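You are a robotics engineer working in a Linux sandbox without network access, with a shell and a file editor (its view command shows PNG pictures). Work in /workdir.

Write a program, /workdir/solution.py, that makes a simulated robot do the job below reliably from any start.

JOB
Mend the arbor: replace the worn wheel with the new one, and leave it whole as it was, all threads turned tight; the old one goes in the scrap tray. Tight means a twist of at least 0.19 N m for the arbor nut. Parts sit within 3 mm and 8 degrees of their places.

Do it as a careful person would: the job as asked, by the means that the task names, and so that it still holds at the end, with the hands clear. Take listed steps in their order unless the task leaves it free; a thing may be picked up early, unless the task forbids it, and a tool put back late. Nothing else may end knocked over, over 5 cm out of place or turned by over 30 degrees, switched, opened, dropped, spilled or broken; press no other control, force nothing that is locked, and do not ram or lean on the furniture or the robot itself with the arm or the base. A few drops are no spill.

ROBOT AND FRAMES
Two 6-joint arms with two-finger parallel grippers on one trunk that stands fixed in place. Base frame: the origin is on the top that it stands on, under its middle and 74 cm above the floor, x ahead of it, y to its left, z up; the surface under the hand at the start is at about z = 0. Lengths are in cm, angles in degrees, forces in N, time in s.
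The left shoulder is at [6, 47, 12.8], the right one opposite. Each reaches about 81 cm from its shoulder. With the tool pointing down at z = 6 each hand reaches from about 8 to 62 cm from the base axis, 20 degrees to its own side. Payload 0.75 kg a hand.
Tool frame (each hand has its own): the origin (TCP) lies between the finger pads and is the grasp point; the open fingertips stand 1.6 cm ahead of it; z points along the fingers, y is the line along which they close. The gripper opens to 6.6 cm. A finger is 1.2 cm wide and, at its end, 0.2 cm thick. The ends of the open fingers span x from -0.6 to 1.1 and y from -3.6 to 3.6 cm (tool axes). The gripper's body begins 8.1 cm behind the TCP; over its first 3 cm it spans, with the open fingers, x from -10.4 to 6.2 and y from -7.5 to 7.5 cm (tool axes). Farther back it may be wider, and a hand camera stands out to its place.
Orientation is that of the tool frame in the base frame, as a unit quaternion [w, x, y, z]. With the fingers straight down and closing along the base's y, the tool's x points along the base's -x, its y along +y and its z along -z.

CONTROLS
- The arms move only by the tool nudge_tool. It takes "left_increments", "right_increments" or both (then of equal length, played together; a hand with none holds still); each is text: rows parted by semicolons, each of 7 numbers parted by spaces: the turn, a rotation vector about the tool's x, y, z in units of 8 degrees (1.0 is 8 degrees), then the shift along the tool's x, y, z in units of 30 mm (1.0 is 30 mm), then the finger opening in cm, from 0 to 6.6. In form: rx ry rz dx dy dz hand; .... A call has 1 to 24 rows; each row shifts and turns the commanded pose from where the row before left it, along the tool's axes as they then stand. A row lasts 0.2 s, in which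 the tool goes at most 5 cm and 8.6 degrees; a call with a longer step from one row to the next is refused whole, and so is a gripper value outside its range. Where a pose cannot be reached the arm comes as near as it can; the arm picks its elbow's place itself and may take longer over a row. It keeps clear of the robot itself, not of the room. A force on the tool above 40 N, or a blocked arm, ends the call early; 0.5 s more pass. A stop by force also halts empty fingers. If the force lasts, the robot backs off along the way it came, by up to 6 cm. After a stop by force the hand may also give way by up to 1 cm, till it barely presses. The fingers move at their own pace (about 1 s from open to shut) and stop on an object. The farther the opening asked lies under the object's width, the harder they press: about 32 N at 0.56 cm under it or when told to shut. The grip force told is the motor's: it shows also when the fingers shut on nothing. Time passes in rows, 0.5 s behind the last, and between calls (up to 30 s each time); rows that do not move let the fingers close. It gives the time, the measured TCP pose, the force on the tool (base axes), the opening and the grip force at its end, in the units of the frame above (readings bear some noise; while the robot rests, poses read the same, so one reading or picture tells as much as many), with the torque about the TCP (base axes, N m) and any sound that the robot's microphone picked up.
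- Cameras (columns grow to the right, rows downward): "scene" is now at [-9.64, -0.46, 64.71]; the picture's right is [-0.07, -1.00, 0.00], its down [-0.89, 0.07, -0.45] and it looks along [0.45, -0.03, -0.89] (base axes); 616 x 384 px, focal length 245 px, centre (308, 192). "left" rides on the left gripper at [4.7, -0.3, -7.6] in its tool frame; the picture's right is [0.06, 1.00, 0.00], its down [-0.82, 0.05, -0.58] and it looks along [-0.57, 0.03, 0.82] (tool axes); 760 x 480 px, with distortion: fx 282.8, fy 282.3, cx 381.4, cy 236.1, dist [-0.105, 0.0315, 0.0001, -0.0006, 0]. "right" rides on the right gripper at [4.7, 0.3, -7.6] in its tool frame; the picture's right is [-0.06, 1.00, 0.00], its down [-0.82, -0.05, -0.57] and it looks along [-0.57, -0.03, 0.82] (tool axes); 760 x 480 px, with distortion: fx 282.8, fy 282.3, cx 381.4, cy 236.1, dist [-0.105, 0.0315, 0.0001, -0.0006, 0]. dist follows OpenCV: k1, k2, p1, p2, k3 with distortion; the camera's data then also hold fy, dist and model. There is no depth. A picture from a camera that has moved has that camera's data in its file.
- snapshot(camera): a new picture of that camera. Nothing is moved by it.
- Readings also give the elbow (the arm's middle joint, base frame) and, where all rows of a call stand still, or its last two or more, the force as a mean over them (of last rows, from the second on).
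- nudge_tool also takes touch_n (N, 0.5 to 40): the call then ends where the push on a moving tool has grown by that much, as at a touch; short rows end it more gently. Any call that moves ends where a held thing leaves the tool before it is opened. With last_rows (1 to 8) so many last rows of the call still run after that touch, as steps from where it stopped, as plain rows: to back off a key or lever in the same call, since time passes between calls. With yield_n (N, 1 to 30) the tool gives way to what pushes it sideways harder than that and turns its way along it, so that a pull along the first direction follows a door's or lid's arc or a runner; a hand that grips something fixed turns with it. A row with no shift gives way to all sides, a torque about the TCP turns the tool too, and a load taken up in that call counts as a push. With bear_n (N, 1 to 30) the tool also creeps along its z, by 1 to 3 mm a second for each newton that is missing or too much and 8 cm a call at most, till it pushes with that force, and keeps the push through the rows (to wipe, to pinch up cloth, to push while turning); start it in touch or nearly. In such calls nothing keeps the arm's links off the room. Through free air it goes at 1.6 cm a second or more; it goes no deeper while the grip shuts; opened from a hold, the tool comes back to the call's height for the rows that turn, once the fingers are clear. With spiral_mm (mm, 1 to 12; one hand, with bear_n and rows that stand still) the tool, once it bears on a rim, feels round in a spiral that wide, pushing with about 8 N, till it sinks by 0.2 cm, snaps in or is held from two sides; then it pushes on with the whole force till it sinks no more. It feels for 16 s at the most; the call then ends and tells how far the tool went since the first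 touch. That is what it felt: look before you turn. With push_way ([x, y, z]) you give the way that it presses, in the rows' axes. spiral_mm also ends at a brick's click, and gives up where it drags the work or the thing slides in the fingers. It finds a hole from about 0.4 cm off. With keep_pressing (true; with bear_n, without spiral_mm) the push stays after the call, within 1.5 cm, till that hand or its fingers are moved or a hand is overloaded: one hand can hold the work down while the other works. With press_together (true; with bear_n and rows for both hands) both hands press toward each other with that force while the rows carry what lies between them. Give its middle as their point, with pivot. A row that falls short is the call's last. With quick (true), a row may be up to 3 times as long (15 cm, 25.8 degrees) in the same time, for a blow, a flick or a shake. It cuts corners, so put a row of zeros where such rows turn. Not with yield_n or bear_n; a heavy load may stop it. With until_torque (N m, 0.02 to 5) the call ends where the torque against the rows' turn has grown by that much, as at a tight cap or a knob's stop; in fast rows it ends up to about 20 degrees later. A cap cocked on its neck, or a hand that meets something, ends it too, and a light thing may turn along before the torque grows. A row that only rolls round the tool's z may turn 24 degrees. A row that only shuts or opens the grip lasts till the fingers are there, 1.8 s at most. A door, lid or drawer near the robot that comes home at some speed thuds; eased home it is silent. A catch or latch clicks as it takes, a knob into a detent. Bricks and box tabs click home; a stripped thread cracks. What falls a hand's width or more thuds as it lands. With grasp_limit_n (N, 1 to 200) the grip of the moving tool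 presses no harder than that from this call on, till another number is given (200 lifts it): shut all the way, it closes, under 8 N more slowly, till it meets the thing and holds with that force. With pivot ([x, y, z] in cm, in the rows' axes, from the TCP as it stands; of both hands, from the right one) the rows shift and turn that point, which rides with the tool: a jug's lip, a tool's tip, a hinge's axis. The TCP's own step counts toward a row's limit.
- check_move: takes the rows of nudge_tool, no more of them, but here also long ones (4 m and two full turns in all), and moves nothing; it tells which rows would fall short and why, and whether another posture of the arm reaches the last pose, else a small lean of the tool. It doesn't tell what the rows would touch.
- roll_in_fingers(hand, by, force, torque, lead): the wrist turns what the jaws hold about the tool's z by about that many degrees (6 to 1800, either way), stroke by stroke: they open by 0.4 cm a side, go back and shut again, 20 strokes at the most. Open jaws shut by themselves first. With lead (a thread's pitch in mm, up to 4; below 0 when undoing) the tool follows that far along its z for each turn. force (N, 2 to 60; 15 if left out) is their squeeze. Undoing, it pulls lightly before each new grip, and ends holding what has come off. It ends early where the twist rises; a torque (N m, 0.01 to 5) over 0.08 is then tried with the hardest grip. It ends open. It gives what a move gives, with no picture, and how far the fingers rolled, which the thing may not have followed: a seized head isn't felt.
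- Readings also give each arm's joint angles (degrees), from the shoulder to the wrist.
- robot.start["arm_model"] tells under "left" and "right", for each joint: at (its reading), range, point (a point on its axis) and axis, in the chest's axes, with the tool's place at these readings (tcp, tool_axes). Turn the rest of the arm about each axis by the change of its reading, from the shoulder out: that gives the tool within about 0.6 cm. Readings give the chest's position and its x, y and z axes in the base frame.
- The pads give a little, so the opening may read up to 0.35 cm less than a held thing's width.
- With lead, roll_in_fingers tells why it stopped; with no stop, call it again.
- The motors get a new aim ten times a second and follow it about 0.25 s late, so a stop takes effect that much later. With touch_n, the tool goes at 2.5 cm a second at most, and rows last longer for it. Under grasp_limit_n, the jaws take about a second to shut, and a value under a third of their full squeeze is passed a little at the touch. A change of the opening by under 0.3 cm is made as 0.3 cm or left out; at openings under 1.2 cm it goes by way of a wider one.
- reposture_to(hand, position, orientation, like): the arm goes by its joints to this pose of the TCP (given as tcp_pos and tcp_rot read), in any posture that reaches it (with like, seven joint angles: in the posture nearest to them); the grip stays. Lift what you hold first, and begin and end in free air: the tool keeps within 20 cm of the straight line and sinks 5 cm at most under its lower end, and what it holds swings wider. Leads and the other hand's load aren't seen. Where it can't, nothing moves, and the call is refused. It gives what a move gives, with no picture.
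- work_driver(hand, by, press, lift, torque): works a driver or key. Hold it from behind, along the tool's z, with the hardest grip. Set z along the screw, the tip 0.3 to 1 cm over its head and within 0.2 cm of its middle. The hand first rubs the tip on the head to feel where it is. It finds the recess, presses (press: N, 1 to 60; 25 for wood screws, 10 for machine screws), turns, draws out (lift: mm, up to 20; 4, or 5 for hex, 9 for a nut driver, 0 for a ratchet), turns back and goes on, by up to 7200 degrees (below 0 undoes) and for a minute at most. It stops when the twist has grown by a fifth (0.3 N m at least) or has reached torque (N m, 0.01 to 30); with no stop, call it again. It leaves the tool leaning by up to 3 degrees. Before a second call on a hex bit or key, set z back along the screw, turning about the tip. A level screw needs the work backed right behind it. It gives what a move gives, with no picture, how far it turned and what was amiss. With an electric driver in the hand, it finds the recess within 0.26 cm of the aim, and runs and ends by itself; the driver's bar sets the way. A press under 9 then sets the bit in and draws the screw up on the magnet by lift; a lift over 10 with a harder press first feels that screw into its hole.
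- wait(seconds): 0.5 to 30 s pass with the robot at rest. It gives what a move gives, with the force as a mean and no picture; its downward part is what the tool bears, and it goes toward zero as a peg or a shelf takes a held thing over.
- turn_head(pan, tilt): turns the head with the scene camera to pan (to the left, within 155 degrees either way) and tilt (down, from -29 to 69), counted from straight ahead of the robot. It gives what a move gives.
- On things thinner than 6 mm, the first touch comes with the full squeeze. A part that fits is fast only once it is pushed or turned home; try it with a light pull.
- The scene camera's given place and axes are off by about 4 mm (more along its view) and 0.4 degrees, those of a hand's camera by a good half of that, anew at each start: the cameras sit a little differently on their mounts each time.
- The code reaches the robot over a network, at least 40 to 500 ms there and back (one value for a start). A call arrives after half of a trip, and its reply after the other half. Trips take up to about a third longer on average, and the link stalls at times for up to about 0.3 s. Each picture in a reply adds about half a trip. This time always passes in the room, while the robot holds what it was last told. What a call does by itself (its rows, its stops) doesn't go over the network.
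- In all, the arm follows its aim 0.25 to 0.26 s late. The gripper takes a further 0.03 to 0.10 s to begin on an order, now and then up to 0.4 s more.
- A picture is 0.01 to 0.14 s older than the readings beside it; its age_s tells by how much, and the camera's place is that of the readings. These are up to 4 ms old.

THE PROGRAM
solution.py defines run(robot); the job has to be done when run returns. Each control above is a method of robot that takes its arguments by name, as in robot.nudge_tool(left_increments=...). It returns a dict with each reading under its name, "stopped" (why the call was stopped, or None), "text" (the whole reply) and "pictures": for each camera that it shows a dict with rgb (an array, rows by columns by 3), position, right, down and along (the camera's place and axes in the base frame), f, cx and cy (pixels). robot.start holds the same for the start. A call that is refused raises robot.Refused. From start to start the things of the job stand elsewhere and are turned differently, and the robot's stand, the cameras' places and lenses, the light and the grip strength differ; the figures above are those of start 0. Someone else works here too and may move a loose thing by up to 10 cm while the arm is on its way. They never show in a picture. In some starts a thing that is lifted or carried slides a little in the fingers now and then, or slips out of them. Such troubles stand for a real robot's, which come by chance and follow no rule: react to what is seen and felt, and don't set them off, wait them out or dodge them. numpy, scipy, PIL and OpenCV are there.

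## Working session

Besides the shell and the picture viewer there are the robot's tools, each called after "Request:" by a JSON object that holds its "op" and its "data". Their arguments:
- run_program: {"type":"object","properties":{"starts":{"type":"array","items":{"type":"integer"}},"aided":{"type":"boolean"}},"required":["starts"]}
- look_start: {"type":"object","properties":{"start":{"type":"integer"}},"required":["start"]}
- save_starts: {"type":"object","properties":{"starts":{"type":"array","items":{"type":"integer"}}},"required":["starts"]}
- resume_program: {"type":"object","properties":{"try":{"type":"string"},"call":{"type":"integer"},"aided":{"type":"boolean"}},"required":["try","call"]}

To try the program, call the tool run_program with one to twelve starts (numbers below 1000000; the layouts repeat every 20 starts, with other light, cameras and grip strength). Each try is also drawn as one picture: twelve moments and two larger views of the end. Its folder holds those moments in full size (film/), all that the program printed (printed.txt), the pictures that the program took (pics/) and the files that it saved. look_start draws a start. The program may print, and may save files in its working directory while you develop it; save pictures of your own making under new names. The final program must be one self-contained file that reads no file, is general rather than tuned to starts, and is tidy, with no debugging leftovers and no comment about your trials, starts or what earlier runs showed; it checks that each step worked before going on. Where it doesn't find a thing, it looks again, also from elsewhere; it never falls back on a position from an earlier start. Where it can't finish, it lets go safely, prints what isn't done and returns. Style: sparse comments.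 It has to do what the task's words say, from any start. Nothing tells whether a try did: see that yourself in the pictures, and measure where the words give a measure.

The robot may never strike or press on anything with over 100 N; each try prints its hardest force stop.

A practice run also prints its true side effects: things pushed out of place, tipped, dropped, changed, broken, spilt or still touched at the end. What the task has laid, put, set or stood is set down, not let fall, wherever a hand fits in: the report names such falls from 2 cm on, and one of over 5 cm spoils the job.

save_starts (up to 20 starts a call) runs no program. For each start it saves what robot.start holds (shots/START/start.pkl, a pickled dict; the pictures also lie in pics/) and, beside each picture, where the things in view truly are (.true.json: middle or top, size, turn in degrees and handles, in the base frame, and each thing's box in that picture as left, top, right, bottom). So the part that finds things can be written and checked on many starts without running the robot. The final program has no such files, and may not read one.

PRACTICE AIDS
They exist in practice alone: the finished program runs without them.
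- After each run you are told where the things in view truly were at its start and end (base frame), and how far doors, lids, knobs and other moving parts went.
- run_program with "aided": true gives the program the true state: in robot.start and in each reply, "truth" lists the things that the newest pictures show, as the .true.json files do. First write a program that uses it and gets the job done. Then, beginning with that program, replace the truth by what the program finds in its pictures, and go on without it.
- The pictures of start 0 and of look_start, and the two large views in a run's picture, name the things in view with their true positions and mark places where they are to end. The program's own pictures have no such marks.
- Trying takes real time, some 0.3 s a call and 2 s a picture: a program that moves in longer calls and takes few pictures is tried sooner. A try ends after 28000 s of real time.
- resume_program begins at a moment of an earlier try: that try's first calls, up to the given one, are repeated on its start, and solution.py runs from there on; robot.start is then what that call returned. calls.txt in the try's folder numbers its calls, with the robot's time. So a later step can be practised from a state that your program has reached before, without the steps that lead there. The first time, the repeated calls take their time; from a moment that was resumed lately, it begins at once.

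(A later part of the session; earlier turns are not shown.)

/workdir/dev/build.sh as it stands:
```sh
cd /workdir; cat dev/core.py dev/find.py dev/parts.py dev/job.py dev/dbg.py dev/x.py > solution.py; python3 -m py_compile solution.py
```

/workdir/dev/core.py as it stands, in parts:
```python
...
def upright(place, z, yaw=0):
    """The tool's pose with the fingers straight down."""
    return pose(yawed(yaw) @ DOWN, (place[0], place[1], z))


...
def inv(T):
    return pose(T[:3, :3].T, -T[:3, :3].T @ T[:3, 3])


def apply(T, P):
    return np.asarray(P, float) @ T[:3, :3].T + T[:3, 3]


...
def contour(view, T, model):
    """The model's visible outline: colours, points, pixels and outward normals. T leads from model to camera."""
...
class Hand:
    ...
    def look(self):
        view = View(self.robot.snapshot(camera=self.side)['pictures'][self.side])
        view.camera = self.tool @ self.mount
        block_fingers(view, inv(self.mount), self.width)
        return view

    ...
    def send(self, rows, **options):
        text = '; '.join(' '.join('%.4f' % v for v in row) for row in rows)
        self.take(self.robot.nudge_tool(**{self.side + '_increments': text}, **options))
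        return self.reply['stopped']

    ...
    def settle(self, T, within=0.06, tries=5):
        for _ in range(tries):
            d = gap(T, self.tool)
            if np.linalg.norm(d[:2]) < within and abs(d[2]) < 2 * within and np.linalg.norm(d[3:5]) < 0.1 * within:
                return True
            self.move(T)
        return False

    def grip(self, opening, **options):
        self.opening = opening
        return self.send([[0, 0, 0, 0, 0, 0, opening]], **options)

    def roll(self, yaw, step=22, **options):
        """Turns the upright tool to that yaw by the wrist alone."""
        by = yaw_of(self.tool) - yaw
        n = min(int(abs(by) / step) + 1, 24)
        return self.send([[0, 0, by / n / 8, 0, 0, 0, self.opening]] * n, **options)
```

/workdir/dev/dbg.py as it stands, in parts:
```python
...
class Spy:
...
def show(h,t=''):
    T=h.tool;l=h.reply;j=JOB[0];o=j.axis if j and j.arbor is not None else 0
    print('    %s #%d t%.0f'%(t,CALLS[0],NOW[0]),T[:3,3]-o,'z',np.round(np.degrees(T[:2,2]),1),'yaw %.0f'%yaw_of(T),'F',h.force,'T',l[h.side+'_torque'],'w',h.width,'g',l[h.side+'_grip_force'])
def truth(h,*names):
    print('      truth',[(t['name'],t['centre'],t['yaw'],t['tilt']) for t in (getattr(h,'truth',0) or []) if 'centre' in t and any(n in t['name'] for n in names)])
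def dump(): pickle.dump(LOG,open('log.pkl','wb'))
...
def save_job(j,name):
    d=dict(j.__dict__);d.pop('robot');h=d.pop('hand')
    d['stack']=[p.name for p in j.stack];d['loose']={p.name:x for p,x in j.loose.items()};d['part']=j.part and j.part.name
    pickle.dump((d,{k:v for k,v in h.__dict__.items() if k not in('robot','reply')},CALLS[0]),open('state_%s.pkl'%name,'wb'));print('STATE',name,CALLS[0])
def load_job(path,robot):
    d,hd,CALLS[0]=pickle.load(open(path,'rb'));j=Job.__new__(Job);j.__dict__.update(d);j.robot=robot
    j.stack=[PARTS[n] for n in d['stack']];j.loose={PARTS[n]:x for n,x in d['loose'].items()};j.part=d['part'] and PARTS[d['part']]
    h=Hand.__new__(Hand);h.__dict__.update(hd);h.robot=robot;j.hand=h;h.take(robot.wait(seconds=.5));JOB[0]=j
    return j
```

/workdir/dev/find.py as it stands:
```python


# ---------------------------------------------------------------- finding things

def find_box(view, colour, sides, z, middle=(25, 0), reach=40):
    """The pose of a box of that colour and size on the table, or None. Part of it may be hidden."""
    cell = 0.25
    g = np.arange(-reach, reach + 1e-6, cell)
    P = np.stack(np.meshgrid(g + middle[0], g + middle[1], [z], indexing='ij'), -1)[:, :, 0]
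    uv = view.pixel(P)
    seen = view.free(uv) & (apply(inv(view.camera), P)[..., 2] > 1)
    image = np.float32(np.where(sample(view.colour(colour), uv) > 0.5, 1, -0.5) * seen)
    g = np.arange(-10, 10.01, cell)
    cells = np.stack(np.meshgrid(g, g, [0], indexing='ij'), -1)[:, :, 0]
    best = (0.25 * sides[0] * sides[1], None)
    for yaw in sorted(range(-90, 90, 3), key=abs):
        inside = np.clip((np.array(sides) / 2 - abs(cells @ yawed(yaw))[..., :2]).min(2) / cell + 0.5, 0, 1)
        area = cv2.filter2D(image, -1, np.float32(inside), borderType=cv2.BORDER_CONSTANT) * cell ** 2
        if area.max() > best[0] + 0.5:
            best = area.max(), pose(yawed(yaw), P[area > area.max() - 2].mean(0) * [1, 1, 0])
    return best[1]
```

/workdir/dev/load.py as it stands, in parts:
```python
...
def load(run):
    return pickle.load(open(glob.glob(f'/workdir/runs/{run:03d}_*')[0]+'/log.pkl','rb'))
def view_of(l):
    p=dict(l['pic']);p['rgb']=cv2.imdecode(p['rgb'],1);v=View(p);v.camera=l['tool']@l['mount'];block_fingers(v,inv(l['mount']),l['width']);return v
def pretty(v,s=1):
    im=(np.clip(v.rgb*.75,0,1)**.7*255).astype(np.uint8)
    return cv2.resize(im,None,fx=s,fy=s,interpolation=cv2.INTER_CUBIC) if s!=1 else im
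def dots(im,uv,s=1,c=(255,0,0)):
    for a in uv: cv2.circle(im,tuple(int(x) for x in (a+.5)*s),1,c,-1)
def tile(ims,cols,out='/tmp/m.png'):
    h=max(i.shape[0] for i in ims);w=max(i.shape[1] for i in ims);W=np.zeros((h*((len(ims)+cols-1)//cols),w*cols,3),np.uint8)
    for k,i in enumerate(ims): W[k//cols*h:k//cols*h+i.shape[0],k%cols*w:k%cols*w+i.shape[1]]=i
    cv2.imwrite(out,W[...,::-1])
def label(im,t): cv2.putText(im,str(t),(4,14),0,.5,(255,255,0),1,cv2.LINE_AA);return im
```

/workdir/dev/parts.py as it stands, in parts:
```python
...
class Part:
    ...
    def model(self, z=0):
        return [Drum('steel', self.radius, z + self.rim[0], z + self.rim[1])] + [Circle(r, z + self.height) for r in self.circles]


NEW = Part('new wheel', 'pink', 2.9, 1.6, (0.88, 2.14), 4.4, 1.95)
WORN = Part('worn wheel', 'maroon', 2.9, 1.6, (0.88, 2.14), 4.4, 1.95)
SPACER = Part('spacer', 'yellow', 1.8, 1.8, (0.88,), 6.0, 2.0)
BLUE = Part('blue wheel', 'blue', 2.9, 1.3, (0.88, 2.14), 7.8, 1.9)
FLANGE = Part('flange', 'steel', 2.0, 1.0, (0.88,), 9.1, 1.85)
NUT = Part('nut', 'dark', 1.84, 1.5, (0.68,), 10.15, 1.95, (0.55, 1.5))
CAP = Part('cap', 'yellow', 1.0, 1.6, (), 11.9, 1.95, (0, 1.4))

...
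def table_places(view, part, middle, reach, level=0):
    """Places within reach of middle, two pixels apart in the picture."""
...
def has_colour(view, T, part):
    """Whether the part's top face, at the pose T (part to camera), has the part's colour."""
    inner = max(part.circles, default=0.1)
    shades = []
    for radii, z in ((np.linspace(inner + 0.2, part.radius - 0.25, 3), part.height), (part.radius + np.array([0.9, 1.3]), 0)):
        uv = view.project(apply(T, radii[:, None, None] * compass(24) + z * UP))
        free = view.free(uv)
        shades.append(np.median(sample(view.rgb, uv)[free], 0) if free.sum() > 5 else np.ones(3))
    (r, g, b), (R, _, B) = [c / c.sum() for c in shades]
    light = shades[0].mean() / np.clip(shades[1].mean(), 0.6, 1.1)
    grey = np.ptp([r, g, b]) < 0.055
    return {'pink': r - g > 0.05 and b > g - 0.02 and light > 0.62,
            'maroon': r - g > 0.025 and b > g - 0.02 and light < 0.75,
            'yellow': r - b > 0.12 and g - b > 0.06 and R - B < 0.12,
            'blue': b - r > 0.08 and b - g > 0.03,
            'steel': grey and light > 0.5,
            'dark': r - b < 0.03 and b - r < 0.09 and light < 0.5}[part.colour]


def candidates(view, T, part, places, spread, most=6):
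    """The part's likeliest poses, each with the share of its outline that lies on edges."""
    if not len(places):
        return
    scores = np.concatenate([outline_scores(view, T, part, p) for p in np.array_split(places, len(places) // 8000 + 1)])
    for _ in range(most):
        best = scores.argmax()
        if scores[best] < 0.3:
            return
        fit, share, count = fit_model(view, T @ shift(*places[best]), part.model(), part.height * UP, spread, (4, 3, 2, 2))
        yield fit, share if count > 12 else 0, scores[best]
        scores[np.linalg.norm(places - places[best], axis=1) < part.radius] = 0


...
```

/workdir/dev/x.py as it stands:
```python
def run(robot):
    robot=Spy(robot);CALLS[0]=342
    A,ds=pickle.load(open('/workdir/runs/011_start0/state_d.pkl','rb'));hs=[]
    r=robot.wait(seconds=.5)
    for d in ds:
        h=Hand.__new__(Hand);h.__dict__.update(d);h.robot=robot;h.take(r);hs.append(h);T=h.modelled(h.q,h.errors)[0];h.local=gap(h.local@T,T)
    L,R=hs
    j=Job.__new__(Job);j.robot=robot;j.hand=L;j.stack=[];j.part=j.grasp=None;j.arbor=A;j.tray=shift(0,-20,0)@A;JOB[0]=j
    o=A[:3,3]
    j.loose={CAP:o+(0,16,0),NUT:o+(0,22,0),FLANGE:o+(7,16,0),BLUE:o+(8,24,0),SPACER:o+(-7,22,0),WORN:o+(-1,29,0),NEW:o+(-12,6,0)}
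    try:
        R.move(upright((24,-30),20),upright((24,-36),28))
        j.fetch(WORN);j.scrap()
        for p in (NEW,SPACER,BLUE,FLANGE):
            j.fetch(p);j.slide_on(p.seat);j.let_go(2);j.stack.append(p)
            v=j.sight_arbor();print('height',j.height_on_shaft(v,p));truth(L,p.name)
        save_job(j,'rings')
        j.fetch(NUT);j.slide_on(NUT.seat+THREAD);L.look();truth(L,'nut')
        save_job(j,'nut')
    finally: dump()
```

Request:
{"op": "resume_program", "data": {"try": "011_start0", "call": 342, "aided": true}}

```text
start 0: the program ran to its end; ended at 691 s after 133 calls; force stops 0; side effects: ws nut is still touched; picture: runs/013_start0/film.png
truly, at the start (base frame, cm): new wheel middle [9.7, 16.3, 0.8], turned 22.0 degrees; blue wheel middle [22.0, 10.0, 8.5], turned -90.0 degrees; arbor flange middle [22.0, 10.0, 9.6], turned -90.0 degrees; arbor nut middle [22.0, 10.0, 10.9], turned -90.0 degrees; thread cap middle [22.0, 10.0, 12.7], turned -90.0 degrees; worn wheel middle [22.0, 10.0, 5.2], turned -90.0 degrees; scrap tray top [22.0, -10.0, 0.4], turned -90.0 degrees; scrap tray middle [22.0, -10.0, 1.4], turned -90.0 degrees; leaflet middle [54.9, 2.7, 13.3], turned -80.0 degrees
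truly, at the end (base frame, cm): new wheel middle [22.0, 9.9, 5.2], turned 22.0 degrees; blue wheel middle [22.0, 10.0, 8.5], turned 75.0 degrees; arbor flange middle [22.0, 10.0, 9.6], turned 76.0 degrees; arbor nut middle [22.0, 10.0, 12.0], turned -41.0 degrees; thread cap middle [21.8, 26.0, 0.8], turned -90.0 degrees; worn wheel middle [22.2, -9.1, 1.2], turned -136.0 degrees; scrap tray top [22.0, -10.0, 0.4], turned -90.0 degrees; scrap tray middle [22.0, -10.0, 1.4], turned -90.0 degrees; leaflet middle [54.9, 2.7, 13.3], turned -80.0 degrees
 wheel (array([-0.04,  0.01,  1.76]), array([-1.62,  0.18]), 0)
      sighted L15 [-0.06 -0.07 -0.05] [ 0.09  0.19 -0.14]
      >> #426 stopped in row 12 (left hand): touch
    slide_on  #426 t625 [-0.17 -0.03  9.64] z [-0.1  0.1] yaw -0 F [-2.1  2.5 -2.9] T [-0.19, -0.09, -0.05] w 5.54 g 18.7
      sighted L16 [0.07 0.03 0.  ] [ 0.07 -0.09  0.08]
height 7.82177917991789
      truth [('blue wheel', [22.0, 10.0, 8.5], 74.0, 0)]
    best_yaw flange -> -165 #429 t627 [-0.01  0.08 11.43] z [-0.6  0.7] yaw -0 F [-0.1 -1.7 -5.2] T [-0.19, -0.03, -0.02] w 6.55 g 0.0
      find_lying L17 flange [ 7.03 16.11 -0.16]
      find_lying L18 flange [ 6.95 15.99 -0.09]
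    close_on flange #437 t640 [ 6.98 16.16  1.8 ] z [0.2 0.6] yaw -165 F [-0.4  1.9 10.8] T [0.28, 0.25, 0.09] w 3.82 g 17.2
    fetch flange #438 t642 [ 6.98 15.87  5.12] z [-0.3 -0.3] yaw -165 F [ 1.2 -1.5 -5.4] T [-0.07, -0.16, -0.05] w 3.82 g 17.9
      find_held L19 flange (array([-0.12,  0.01,  1.84]), array([ 0.53, -0.02]), 0)
      sighted L19 [-0.06 -0.08 -0.01] [ 0.03  0.05 -0.12]
    slide_on  #448 t657 [-0.18 -0.15 10.93] z [ 0.1 -0.2] yaw 0 F [ 0.  -1.1 11.9] T [0.48, 0.07, 0.07] w 3.82 g 18.8
      sighted L20 [0.05 0.04 0.07] [-0.12 -0.12  0.15]
height None
      truth [('arbor flange', [22.0, 10.0, 3.9], -90.0, 0), ('arbor flange', [22.0, 10.0, 9.6], 76.0, 0)]
STATE rings 451
    best_yaw nut -> -45 #451 t659 [-0.19 -0.06 12.62] z [-0.3  0.1] yaw 0 F [ 1.4 -1.3 -4.4] T [-0.18, -0.01, 0.02] w 5.52 g 0.0
      find_lying L21 nut None
      find_lying L22 nut None
      find_lying L23 nut [ 0.42 21.88  0.36]
    search nut #457 t669 [ 0.12 21.96 17.  ] z [0.  0.2] yaw 60 F [-0.2  0.8 -0.5] T [0.1, 0.16, -0.01] w 5.22 g 0.0
    best_yaw nut -> 45 #457 t669 [ 0.12 21.96 17.  ] z [0.  0.2] yaw 60 F [-0.2  0.8 -0.5] T [0.1, 0.16, -0.01] w 5.22 g 0.0
      find_lying L24 nut [ 0.2  21.72  0.53]
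      find_lying L25 nut [ 0.08 21.66  0.46]
    close_on nut #464 t678 [ 0.03 21.57  2.28] z [0.1 0. ] yaw 45 F [ 1.5 -1.3  3.5] T [0.0, 0.16, 0.02] w 3.63 g 18.1
    fetch nut #465 t679 [ 0.05 21.61  5.95] z [-0.1 -0.5] yaw 45 F [ 0.4  0.  -6.1] T [-0.12, -0.17, -0.07] w 3.63 g 17.3
      find_held L26 nut (array([-0.03, -0.02,  1.91]), array([-0.34, -0.01]), 0)
      sighted L26 [-0.05 -0.03 -0.04] [ 0.16  0.1  -0.02]
    slide_on  #474 t691 [-0.19 -0.09 13.4 ] z [ 0.1 -0.2] yaw -0 F [-1.9 -0.4 11.8] T [0.18, 0.24, 0.03] w 3.61 g 17.4
      truth [('arbor nut', [22.0, 10.0, 12.0], -41.0, 0)]
STATE nut 475
```

```bash
cut -c1-170 /workdir/runs/013_start0/printed.txt | head -70
```

```text
    best_yaw worn wheel -> -45 #344 t503 [-3.49  4.92 16.69] z [0.6 1.3] yaw 0 F [ 2.7 -7.8  1.5] T [0.16, 0.08, 0.02] w 6.6 g 0.0
      find_lying L0 worn wheel [-1.7  28.75 -0.09]
      find_lying L1 worn wheel [-1.76 28.63 -0.01]
    close_on worn wheel #353 t515 [-1.64 28.86  1.86] z [ 0.2 -0. ] yaw -45 F [-0.4  2.5  9.5] T [0.22, -0.46, 0.09] w 5.57 g 18.3
    fetch worn wheel #354 t516 [-1.9  28.52  5.39] z [-0.3  0.1] yaw -45 F [ 1.8 -0.1 -5.8] T [-0.12, -0.08, -0.01] w 5.57 g 18.1
      find_held L2 worn wheel (array([-0.07,  0.01,  1.79]), array([-1.14, -0.32]), 0)
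      find_box L2 red (array([22.18, -9.4 ,  0.  ]), array([0., 0.]), 0)
      >> #360 stopped in row 4 (left hand): touch
    lower_onto  -> 0.6287735524654328 #360 t527 [ -0.46 -19.07   2.91] z [ 0.4 -3.7] yaw -90 F [ 2.5 -9.7 -0.6] T [0.2, 0.02, 0.04] w 5.57 g 17.7
    scrap  #362 t530 [ -0.38 -18.99   8.28] z [ 0.2 -3.1] yaw -90 F [-1.8  5.3 -2.2] T [-0.14, -0.09, -0.03] w 6.55 g 0.1
    best_yaw new wheel -> 30 #362 t530 [ -0.38 -18.99   8.28] z [ 0.2 -3.1] yaw -90 F [-1.8  5.3 -2.2] T [-0.14, -0.09, -0.03] w 6.55 g 0.1
      find_lying L3 new wheel [-12.62   6.23   0.02]
      find_lying L4 new wheel [-10.9   11.4    0.18]
    best_yaw new wheel -> 0 #366 t536 [-12.69   6.21   4.68] z [-0. -1.] yaw 30 F [-0.5 -0.7  3. ] T [0.18, -0.04, -0.01] w 6.55 g 0.1
      find_lying L5 new wheel [-10.76  11.37   0.09]
      find_lying L6 new wheel [-10.9   11.37   0.16]
    close_on new wheel #374 t546 [-10.9   11.6    1.92] z [-0.3  0.5] yaw 0 F [-0.7  1.5  5.3] T [-0.09, -0.01, -0.04] w 5.66 g 17.9
    fetch new wheel #375 t548 [-10.86  11.68   5.43] z [-0.   0.5] yaw 0 F [ 1.  -0.6 -6.1] T [-0.17, 0.01, 0.04] w 5.66 g 17.9
      find_held L7 new wheel (array([0.05, 0.03, 1.77]), array([-0.27,  0.22]), 0)
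      sighted L7 [ 0.21 -0.    0.08] [-0.16  0.28 -0.1 ]
      >> #384 stopped in row 20 (left hand): touch
    slide_on  #384 t562 [-0.16 -0.17  6.19] z [-0.2  0.5] yaw 0 F [ 0.1 -0.8  2.2] T [-0.2, -0.09, 0.05] w 5.63 g 17.3
      sighted L8 [ 0.15  0.11 -0.01] [-0.23 -0.06  0.14]
height 4.447831296246939
      truth [('new wheel', [22.0, 10.0, 5.2], 21.0, 0)]
    best_yaw spacer -> -30 #387 t564 [0.08 0.17 7.98] z [-0.3  1. ] yaw 0 F [ 0.5 -1.1 -4.6] T [-0.2, 0.0, 0.02] w 6.6 g 0.0
      find_lying L9 spacer [-6.67 21.72 -0.1 ]
      find_lying L10 spacer [-6.82 21.74  0.05]
    close_on spacer #394 t576 [-6.91 21.78  1.95] z [0.1 0.3] yaw -30 F [0.4 0.3 3.8] T [-0.03, -0.01, 0.04] w 3.54 g 18.9
    fetch spacer #395 t577 [-6.95 21.79  5.58] z [-0.2 -0.1] yaw -30 F [ 0.5 -0.9 -5.9] T [-0.16, -0.03, 0.03] w 3.54 g 18.7
      find_held L11 spacer (array([-0.07,  0.01,  1.86]), array([ 0.8 , -0.01]), 0)
      sighted L11 [-0.22  0.04 -0.03] [-0.19 -0.24 -0.32]
      >> #404 stopped in row 17 (left hand): touch
    slide_on  #404 t592 [-0.3   0.05  7.82] z [0.2 0.4] yaw -1 F [-0.8  2.1 -0.5] T [-0.24, -0.02, 0.03] w 3.54 g 18.7
      sighted L12 [ 0.24 -0.06  0.07] [0.37 0.59 0.2 ]
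height 6.04840500489162
      truth [('wheel spacer', [22.0, 10.0, 6.9], -61.0, 0)]
    best_yaw blue wheel -> -165 #407 t594 [0.1  0.14 9.58] z [-0.5  1.2] yaw -0 F [-0.3 -0.9 -4.7] T [-0.11, -0.13, -0.01] w 5.06 g 0.0
      find_lying L13 blue wheel [ 7.84 23.82  0.03]
      find_lying L14 blue wheel [ 7.75 23.7   0.08]
    close_on blue wheel #415 t607 [ 7.7  23.85  1.88] z [0.2 0.2] yaw -164 F [-1.9  1.5  7.1] T [-0.29, -0.2, 0.01] w 5.54 g 17.7
    fetch blue wheel #416 t608 [ 7.72 23.47  5.49] z [-0.3 -0.4] yaw -165 F [ 0.5 -1.4 -6.1] T [-0.06, -0.18, -0.06] w 5.54 g 18.0
      find_held L15 blue wheel (array([-0.04,  0.01,  1.76]), array([-1.62,  0.18]), 0)
      sighted L15 [-0.06 -0.07 -0.05] [ 0.09  0.19 -0.14]
      >> #426 stopped in row 12 (left hand): touch
    slide_on  #426 t625 [-0.17 -0.03  9.64] z [-0.1  0.1] yaw -0 F [-2.1  2.5 -2.9] T [-0.19, -0.09, -0.05] w 5.54 g 18.7
      sighted L16 [0.07 0.03 0.  ] [ 0.07 -0.09  0.08]
height 7.82177917991789
      truth [('blue wheel', [22.0, 10.0, 8.5], 74.0, 0)]
    best_yaw flange -> -165 #429 t627 [-0.01  0.08 11.43] z [-0.6  0.7] yaw -0 F [-0.1 -1.7 -5.2] T [-0.19, -0.03, -0.02] w 6.55 g 0.0
      find_lying L17 flange [ 7.03 16.11 -0.16]
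      find_lying L18 flange [ 6.95 15.99 -0.09]
    close_on flange #437 t640 [ 6.98 16.16  1.8 ] z [0.2 0.6] yaw -165 F [-0.4  1.9 10.8] T [0.28, 0.25, 0.09] w 3.82 g 17.2
    fetch flange #438 t642 [ 6.98 15.87  5.12] z [-0.3 -0.3] yaw -165 F [ 1.2 -1.5 -5.4] T [-0.07, -0.16, -0.05] w 3.82 g 17.9
      find_held L19 flange (array([-0.12,  0.01,  1.84]), array([ 0.53, -0.02]), 0)
      sighted L19 [-0.06 -0.08 -0.01] [ 0.03  0.05 -0.12]
    slide_on  #448 t657 [-0.18 -0.15 10.93] z [ 0.1 -0.2] yaw 0 F [ 0.  -1.1 11.9] T [0.48, 0.07, 0.07] w 3.82 g 18.8
      sighted L20 [0.05 0.04 0.07] [-0.12 -0.12  0.15]
height None
      truth [('arbor flange', [22.0, 10.0, 3.9], -90.0, 0), ('arbor flange', [22.0, 10.0, 9.6], 76.0, 0)]
STATE rings 451
    best_yaw nut -> -45 #451 t659 [-0.19 -0.06 12.62] z [-0.3  0.1] yaw 0 F [ 1.4 -1.3 -4.4] T [-0.18, -0.01, 0.02] w 5.52 g 0.0
      find_lying L21 nut None
      find_lying L22 nut None
      find_lying L23 nut [ 0.42 21.88  0.36]
    search nut #457 t669 [ 0.12 21.96 17.  ] z [0.  0.2] yaw 60 F [-0.2  0.8 -0.5] T [0.1, 0.16, -0.01] w 5.22 g 0.0
    best_yaw nut -> 45 #457 t669 [ 0.12 21.96 17.  ] z [0.  0.2] yaw 60 F [-0.2  0.8 -0.5] T [0.1, 0.16, -0.01] w 5.22 g 0.0
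      find_lying L24 nut [ 0.2  21.72  0.53]
      find_lying L25 nut [ 0.08 21.66  0.46]
    close_on nut #464 t678 [ 0.03 21.57  2.28] z [0.1 0. ] yaw 45 F [ 1.5 -1.3  3.5] T [0.0, 0.16, 0.02] w 3.63 g 18.1
```

```bash
cd /workdir
cat > /tmp/v.py <<'E'
exec(open('/workdir/dev/load.py').read())
np.set_printoptions(precision=2,suppress=True,linewidth=200)
L=load(13)
ims=[]
for i in (20,21,22,24,25,26):
    l=L[i];v=view_of(l);im=pretty(v,2)
    if i in (21,22,24,25):
        for F,sh,sc in candidates(v,inv(v.camera),NUT,table_places(v,NUT,l['A'][:3,3]+(0,22,0),3),[.3,.3,.25,.5,.5,.01],1):
            print(i,sh,sc,has_colour(v,F,NUT),apply(v.camera,F[:3,3])-l['A'][:3,3]);dots(im,contour(v,F,NUT.model())[2],2)
    ims.append(label(np.ascontiguousarray(im[60:560,500:1020]),i))
tile(ims,3)
E
python3 /tmp/v.py
```

```text
21 0.7611940298507462 0.681793568340765 False [ 0.13 21.87  0.51]
22 0.7313432835820896 0.7090381314337033 False [ 0.34 21.9   0.24]
24 0.835820895522388 0.7135949732932283 True [ 0.22 21.73  0.47]
25 0.7313432835820896 0.7201318664073466 True [ 0.09 21.67  0.43]
```

View /tmp/m.png

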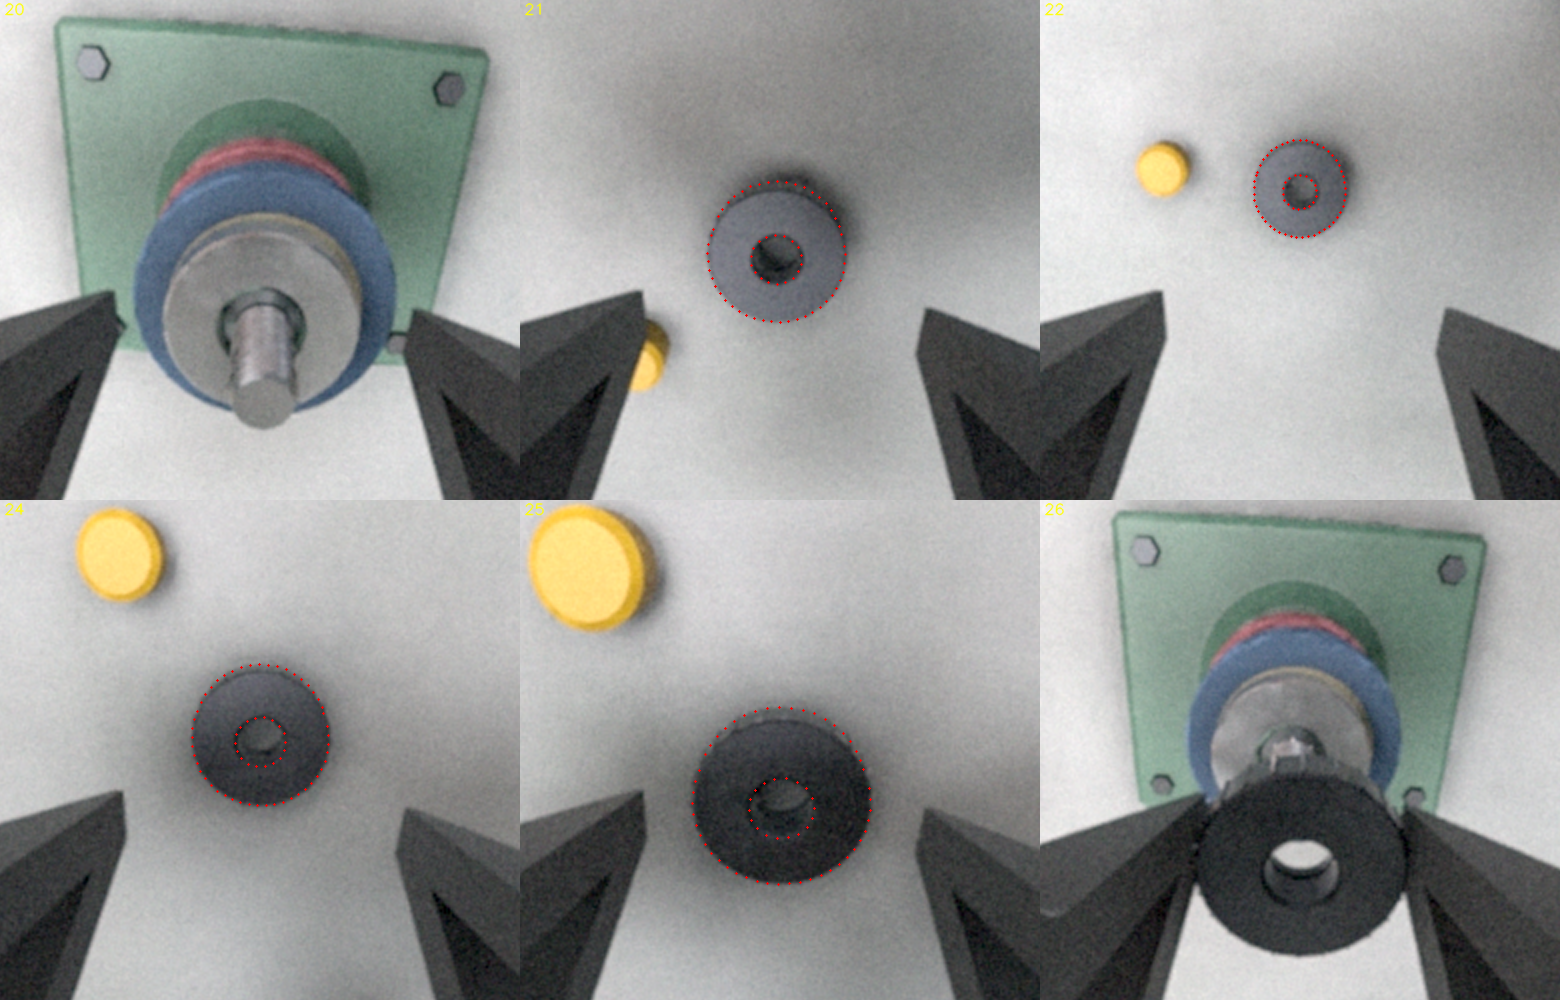

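```bash
cd /workdir; python3 - <<'E'
s=open('dev/parts.py').read()
a=s.index("    (r, g, b), (R, _, B)");b=s.index("def candidates")
s=s[:a]+'''    r, g, b = shades[0] / np.clip(shades[1].mean(), 0.5, 1.1)
    grey = np.ptp([r, g, b]) < 0.2
    return {'pink': r - g > 0.2 and b > g - 0.05,
            'maroon': 0.03 < r - g < 0.2 and b > g - 0.05,
            'yellow': r - b > 0.25 and g - b > 0.12 and (part is not CAP or shades[1][0] - shades[1][2] < 0.2),
            'blue': b - r > 0.15 and b - g > 0.05,
            'steel': grey and g > 0.45,
            'dark': grey and g < 0.85}[part.colour]


'''+s[b:]
s=s.replace("4.4, 1.95)","4.4, 2.05)").replace("6.0, 2.0)","6.0, 2.1)").replace("7.8, 1.9)","7.8, 2.0)").replace("9.1, 1.85)","9.1, 1.95)").replace("1.84, 1.5, (0.68,), 10.15, 1.95,","1.89, 1.5, (0.68,), 10.15, 2.05,").replace("11.9, 1.95,","11.9, 2.05,")
open('dev/parts.py','w').write(s)
E
cat > dev/x.py <<'E'
def run(robot):
    robot=Spy(robot)
    j=load_job('/workdir/runs/013_start0/state_nut.pkl',robot);L=j.hand
    try:
        L.grip(2.9,grasp_limit_n=200);show(L,'grip')
        z=13.3;j.part=None
        for k in range(14):
            st=L.roll(-125,step=15,until_torque=.15);show(L,'turn')
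            if st: break
            L.grip(5.0);L.roll(85);z=max(z-.102,12.15);show(L,'back')
            L.settle(upright(j.axis,z,85),.12,2);L.grip(2.9)
            if k%3==0: L.look();truth(L,'nut')
        L.look();truth(L,'nut')
        save_job(j,'seated')
        for k in range(14):
            L.send([[0,0,.5,0,0,0,2.9],[0,0,0,0,0,0,2.9],[0,0,0,0,0,0,2.9]]);show(L,'more');L.look();truth(L,'nut')
    finally: dump()
E
sh dev/build.sh;tail -1 runs/013_start0/calls.txt
```

```text
475 691.1 s snapshot
```

Request:
{"op": "resume_program", "data": {"try": "013_start0", "call": 475, "aided": true}}

```text
start 0: the program ran to its end; ended at 809 s after 85 calls; force stops 0; side effects: ws nut is still touched; picture: runs/014_start0/film.png
truly, at the start (base frame, cm): new wheel middle [9.7, 16.3, 0.8], turned 22.0 degrees; blue wheel middle [22.0, 10.0, 8.5], turned -90.0 degrees; arbor flange middle [22.0, 10.0, 9.6], turned -90.0 degrees; arbor nut middle [22.0, 10.0, 10.9], turned -90.0 degrees; thread cap middle [22.0, 10.0, 12.7], turned -90.0 degrees; worn wheel middle [22.0, 10.0, 5.2], turned -90.0 degrees; scrap tray top [22.0, -10.0, 0.4], turned -90.0 degrees; scrap tray middle [22.0, -10.0, 1.4], turned -90.0 degrees; leaflet middle [54.9, 2.7, 13.3], turned -80.0 degrees
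truly, at the end (base frame, cm): new wheel middle [22.0, 9.9, 5.2], turned 22.0 degrees; blue wheel middle [22.0, 10.0, 8.5], turned 75.0 degrees; arbor flange middle [22.0, 10.0, 9.6], turned 76.0 degrees; arbor nut middle [22.0, 10.0, 10.9], turned -42.0 degrees; thread cap middle [21.8, 26.0, 0.8], turned -90.0 degrees; worn wheel middle [22.2, -9.1, 1.2], turned -136.0 degrees; scrap tray top [22.0, -10.0, 0.4], turned -90.0 degrees; scrap tray middle [22.0, -10.0, 1.4], turned -90.0 degrees; leaflet middle [54.9, 2.7, 13.3], turned -80.0 degrees
arbor nut', [22.0, 10.0, 10.9], -21.0, 0)]
STATE seated 532
    more #533 t792 [-0.1  -0.07 12.48] z [ 0.1 -0.4] yaw -55 F [-1.4  0.8  0.9] T [0.27, -0.02, 0.17] w 3.56 g 30.6
      truth [('arbor nut', [22.0, 10.0, 10.9], -22.0, 0)]
    more #535 t793 [-0.09 -0.09 12.47] z [ 0.1 -0.4] yaw -59 F [-1.   0.4  0.5] T [0.37, -0.1, 0.23] w 3.56 g 30.1
      truth [('arbor nut', [22.0, 10.0, 10.9], -25.0, 0)]
    more #537 t794 [-0.05 -0.12 12.49] z [ 0.1 -0.5] yaw -62 F [-0.6 -0.4  1.3] T [0.16, -0.11, 0.26] w 3.56 g 30.0
      truth [('arbor nut', [22.0, 10.0, 10.9], -28.0, 0)]
    more #539 t796 [-0.05 -0.13 12.49] z [ 0.1 -0.5] yaw -66 F [-0.6  1.1  1.9] T [0.18, -0.07, 0.3] w 3.54 g 29.7
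      truth [('arbor nut', [22.0, 10.0, 10.9], -31.0, 0)]
    more #541 t797 [-0.05 -0.14 12.48] z [ 0.1 -0.4] yaw -70 F [-0.2 -1.6  1.3] T [0.27, -0.07, 0.33] w 3.54 g 30.0
      truth [('arbor nut', [22.0, 10.0, 10.9], -35.0, 0)]
    more #543 t798 [-0.05 -0.14 12.48] z [ 0.1 -0.6] yaw -73 F [-0.2 -1.3 -1.1] T [0.19, 0.01, 0.39] w 3.54 g 30.1
      truth [('arbor nut', [22.0, 10.0, 10.9], -38.0, 0)]
    more #545 t800 [-0.05 -0.15 12.48] z [ 0.2 -0.6] yaw -77 F [-2.5  3.3  0.2] T [-0.03, -0.02, 0.35] w 3.54 g 29.9
      truth [('arbor nut', [22.0, 10.0, 10.9], -42.0, 0)]
    more #547 t801 [-0.05 -0.16 12.48] z [ 0.1 -0.6] yaw -80 F [-0.5 -0.6 -0.1] T [-0.03, -0.06, 0.57] w 3.56 g 29.9
      truth [('arbor nut', [22.0, 10.0, 10.9], -42.0, 0)]
    more #549 t802 [-0.06 -0.16 12.48] z [-0.1 -0.7] yaw -84 F [-2.3 -0.7  0.9] T [0.01, -0.14, 0.71] w 3.61 g 31.7
      truth [('arbor nut', [22.0, 10.0, 10.9], -42.0, 0)]
    more #551 t804 [-0.06 -0.1  12.48] z [-0.3 -0.6] yaw -87 F [-2.   0.8  3.4] T [-0.08, -0.26, 0.71] w 3.66 g 32.1
      truth [('arbor nut', [22.0, 10.0, 10.9], -42.0, 0)]
    more #553 t805 [-0.09 -0.01 12.49] z [-0.3 -0.3] yaw -91 F [-2.2  2.5  6.8] T [-0.09, -0.06, 0.76] w 3.68 g 31.8
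      truth [('arbor nut', [22.0, 10.0, 10.9], -42.0, 0)]
    more #555 t807 [-0.04  0.16 12.47] z [-0.2  0.2] yaw -96 F [-3.9  7.3  1.6] T [-0.06, -0.04, 0.51] w 3.68 g 31.5
      truth [('arbor nut', [22.0, 10.0, 10.9], -42.0, 0)]
    more #557 t808 [ 0.06  0.33 12.47] z [-0.2  0.5] yaw -102 F [-3.6  9.4  5.2] T [-0.04, -0.29, 0.3] w 3.59 g 30.9
      truth [('arbor nut', [22.0, 10.0, 10.9], -42.0, 0)]
    more #559 t809 [ 0.1   0.38 12.46] z [-0.1  0.6] yaw -105 F [-3.4  8.8  7. ] T [-0.15, -0.08, 0.4] w 3.56 g 29.5
      truth [('arbor nut', [22.0, 10.0, 10.9], -42.0, 0)]
```

```bash
cut -c1-150 /workdir/runs/014_start0/printed.txt | head -52
```

```text
    grip #477 t693 [-0.18 -0.07 13.4 ] z [ 0.1 -0.2] yaw -0 F [-1.5 -0.2 11.4] T [0.22, 0.3, -0.02] w 3.59 g 31.2
    turn #478 t697 [-0.05 -0.05 13.3 ] z [ 0.  -0.3] yaw -124 F [-2.5  4.   8.6] T [0.06, 0.27, 0.09] w 3.56 g 30.2
    back #480 t700 [ 0.23  0.13 12.79] z [0.1 0.4] yaw 85 F [-0.5  2.   1.7] T [0.01, 0.1, 0.03] w 4.97 g 0.1
      truth [('arbor nut', [22.0, 10.0, 11.9], -163.0, 0)]
    turn #485 t707 [-0.1 -0.1 13.3] z [ 0.1 -0.5] yaw -125 F [ 0.1 -2.9  1. ] T [0.02, 0.09, 0.01] w 3.56 g 30.7
    back #487 t711 [-0.09  0.05 13.32] z [-0. -0.] yaw 84 F [ 1.6 -3.  -2.4] T [0.1, 0.02, 0.02] w 4.97 g 0.0
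    turn #489 t716 [-0.08 -0.04 13.31] z [ 0.1 -0.4] yaw -124 F [ 0.8 -1.9 -3.7] T [-0.08, 0.1, 0.04] w 3.56 g 29.7
    back #491 t719 [-0.01  0.02 13.3 ] z [ 0.1 -0.2] yaw 85 F [ 1.4 -3.3 -1.8] T [-0.02, 0.02, 0.03] w 4.97 g 0.0
    turn #495 t727 [-0.14 -0.17 12.77] z [-0.2  0.1] yaw -125 F [ 0.5 -2.   0.1] T [-0.14, 0.03, 0.05] w 3.61 g 30.7
    back #497 t731 [-0.07  0.11 12.66] z [-0.4  0.7] yaw 85 F [ 0.  -0.3 -0.2] T [-0.02, -0.05, -0.02] w 5.01 g 0.2
      truth [('arbor nut', [22.0, 10.0, 11.6], -82.0, 0)]
    turn #501 t737 [-0.12 -0.1  12.89] z [-0.  -0.3] yaw -124 F [-0.5 -3.6 -3.2] T [-0.06, -0.04, 0.02] w 3.68 g 31.8
    back #503 t740 [ 0.01 -0.06 12.89] z [ 0.1 -0.2] yaw 85 F [ 1.4 -4.1  0.2] T [0.04, 0.0, 0.04] w 4.99 g 0.1
    turn #505 t745 [-0.1  -0.12 12.87] z [-0.  -0.3] yaw -124 F [ 2.1 -3.  -3.9] T [-0.12, -0.01, 0.02] w 3.73 g 26.1
    back #507 t748 [ 0.05 -0.   12.86] z [ 0.1 -0.1] yaw 85 F [ 1.4 -4.5 -1.1] T [0.01, -0.04, 0.0] w 5.01 g 0.1
    turn #509 t754 [-0.02 -0.03 12.85] z [-0.1 -0.2] yaw -124 F [ 2.8 -6.  -0.4] T [0.23, 0.29, 0.09] w 3.56 g 28.4
    back #511 t757 [ 0.04  0.02 12.85] z [ 0.2 -0. ] yaw 84 F [ 1.4 -3.9 -2.3] T [-0.06, 0.03, 0.03] w 4.97 g 0.0
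      truth [('arbor nut', [22.0, 10.0, 11.3], 16.0, 0)]
    turn #516 t764 [-0.09 -0.07 12.43] z [-0.2 -0. ] yaw -124 F [ 2.7 -4.2  3.6] T [0.33, 0.26, 0.07] w 3.56 g 31.5
    back #518 t768 [-0.1  -0.07 12.39] z [-0.1  0.2] yaw 85 F [-0.5 -0.2  1. ] T [0.04, -0.04, 0.02] w 4.97 g 0.0
    turn #522 t774 [-0.11 -0.12 12.43] z [ 0.1 -0.3] yaw -125 F [ 1.  -2.6 -1. ] T [-0.3, -0.04, 0.04] w 3.61 g 31.1
    back #524 t778 [-0.03  0.08 12.49] z [0.2 0.1] yaw 85 F [ 1.3 -3.3 -2.1] T [-0.18, -0.04, 0.01] w 5.01 g 0.0
    turn #526 t783 [-0.16 -0.21 12.49] z [ 0.1 -0.6] yaw -125 F [ 1.8 -6.1 -4. ] T [-0.17, 0.02, 0.01] w 3.68 g 31.3
    back #528 t786 [-0.01  0.09 12.48] z [0.2 0.1] yaw 84 F [ 1.9 -4.5 -1.2] T [0.02, -0.03, 0.01] w 4.99 g 0.1
      truth [('arbor nut', [22.0, 10.0, 11.0], 103.0, 0)]
      >> #531 stopped in row 11 (left hand): the torque grew by the amount asked; the commanded pose is now the measured one
    turn #531 t790 [-0.11 -0.05 12.48] z [ 0.1 -0.3] yaw -53 F [-1.1  3.8  3. ] T [-0.13, -0.12, -0.19] w 3.56 g 31.0
      truth [('arbor nut', [22.0, 10.0, 10.9], -21.0, 0)]
STATE seated 532
    more #533 t792 [-0.1  -0.07 12.48] z [ 0.1 -0.4] yaw -55 F [-1.4  0.8  0.9] T [0.27, -0.02, 0.17] w 3.56 g 30.6
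      truth [('arbor nut', [22.0, 10.0, 10.9], -22.0, 0)]
    more #535 t793 [-0.09 -0.09 12.47] z [ 0.1 -0.4] yaw -59 F [-1.   0.4  0.5] T [0.37, -0.1, 0.23] w 3.56 g 30.1
      truth [('arbor nut', [22.0, 10.0, 10.9], -25.0, 0)]
    more #537 t794 [-0.05 -0.12 12.49] z [ 0.1 -0.5] yaw -62 F [-0.6 -0.4  1.3] T [0.16, -0.11, 0.26] w 3.56 g 30.0
      truth [('arbor nut', [22.0, 10.0, 10.9], -28.0, 0)]
    more #539 t796 [-0.05 -0.13 12.49] z [ 0.1 -0.5] yaw -66 F [-0.6  1.1  1.9] T [0.18, -0.07, 0.3] w 3.54 g 29.7
      truth [('arbor nut', [22.0, 10.0, 10.9], -31.0, 0)]
    more #541 t797 [-0.05 -0.14 12.48] z [ 0.1 -0.4] yaw -70 F [-0.2 -1.6  1.3] T [0.27, -0.07, 0.33] w 3.54 g 30.0
      truth [('arbor nut', [22.0, 10.0, 10.9], -35.0, 0)]
    more #543 t798 [-0.05 -0.14 12.48] z [ 0.1 -0.6] yaw -73 F [-0.2 -1.3 -1.1] T [0.19, 0.01, 0.39] w 3.54 g 30.1
      truth [('arbor nut', [22.0, 10.0, 10.9], -38.0, 0)]
    more #545 t800 [-0.05 -0.15 12.48] z [ 0.2 -0.6] yaw -77 F [-2.5  3.3  0.2] T [-0.03, -0.02, 0.35] w 3.54 g 29.9
      truth [('arbor nut', [22.0, 10.0, 10.9], -42.0, 0)]
    more #547 t801 [-0.05 -0.16 12.48] z [ 0.1 -0.6] yaw -80 F [-0.5 -0.6 -0.1] T [-0.03, -0.06, 0.57] w 3.56 g 29.9
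      truth [('arbor nut', [22.0, 10.0, 10.9], -42.0, 0)]
    more #549 t802 [-0.06 -0.16 12.48] z [-0.1 -0.7] yaw -84 F [-2.3 -0.7  0.9] T [0.01, -0.14, 0.71] w 3.61 g 31.7
      truth [('arbor nut', [22.0, 10.0, 10.9], -42.0, 0)]
    more #551 t804 [-0.06 -0.1  12.48] z [-0.3 -0.6] yaw -87 F [-2.   0.8  3.4] T [-0.08, -0.26, 0.71] w 3.66 g 32.1
      truth [('arbor nut', [22.0, 10.0, 10.9], -42.0, 0)]
    more #553 t805 [-0.09 -0.01 12.49] z [-0.3 -0.3] yaw -91 F [-2.2  2.5  6.8] T [-0.09, -0.06, 0.76] w 3.68 g 31.8
      truth [('arbor nut', [22.0, 10.0, 10.9], -42.0, 0)]
    more #555 t807 [-0.04  0.16 12.47] z [-0.2  0.2] yaw -96 F [-3.9  7.3  1.6] T [-0.06, -0.04, 0.51] w 3.68 g 31.5
```

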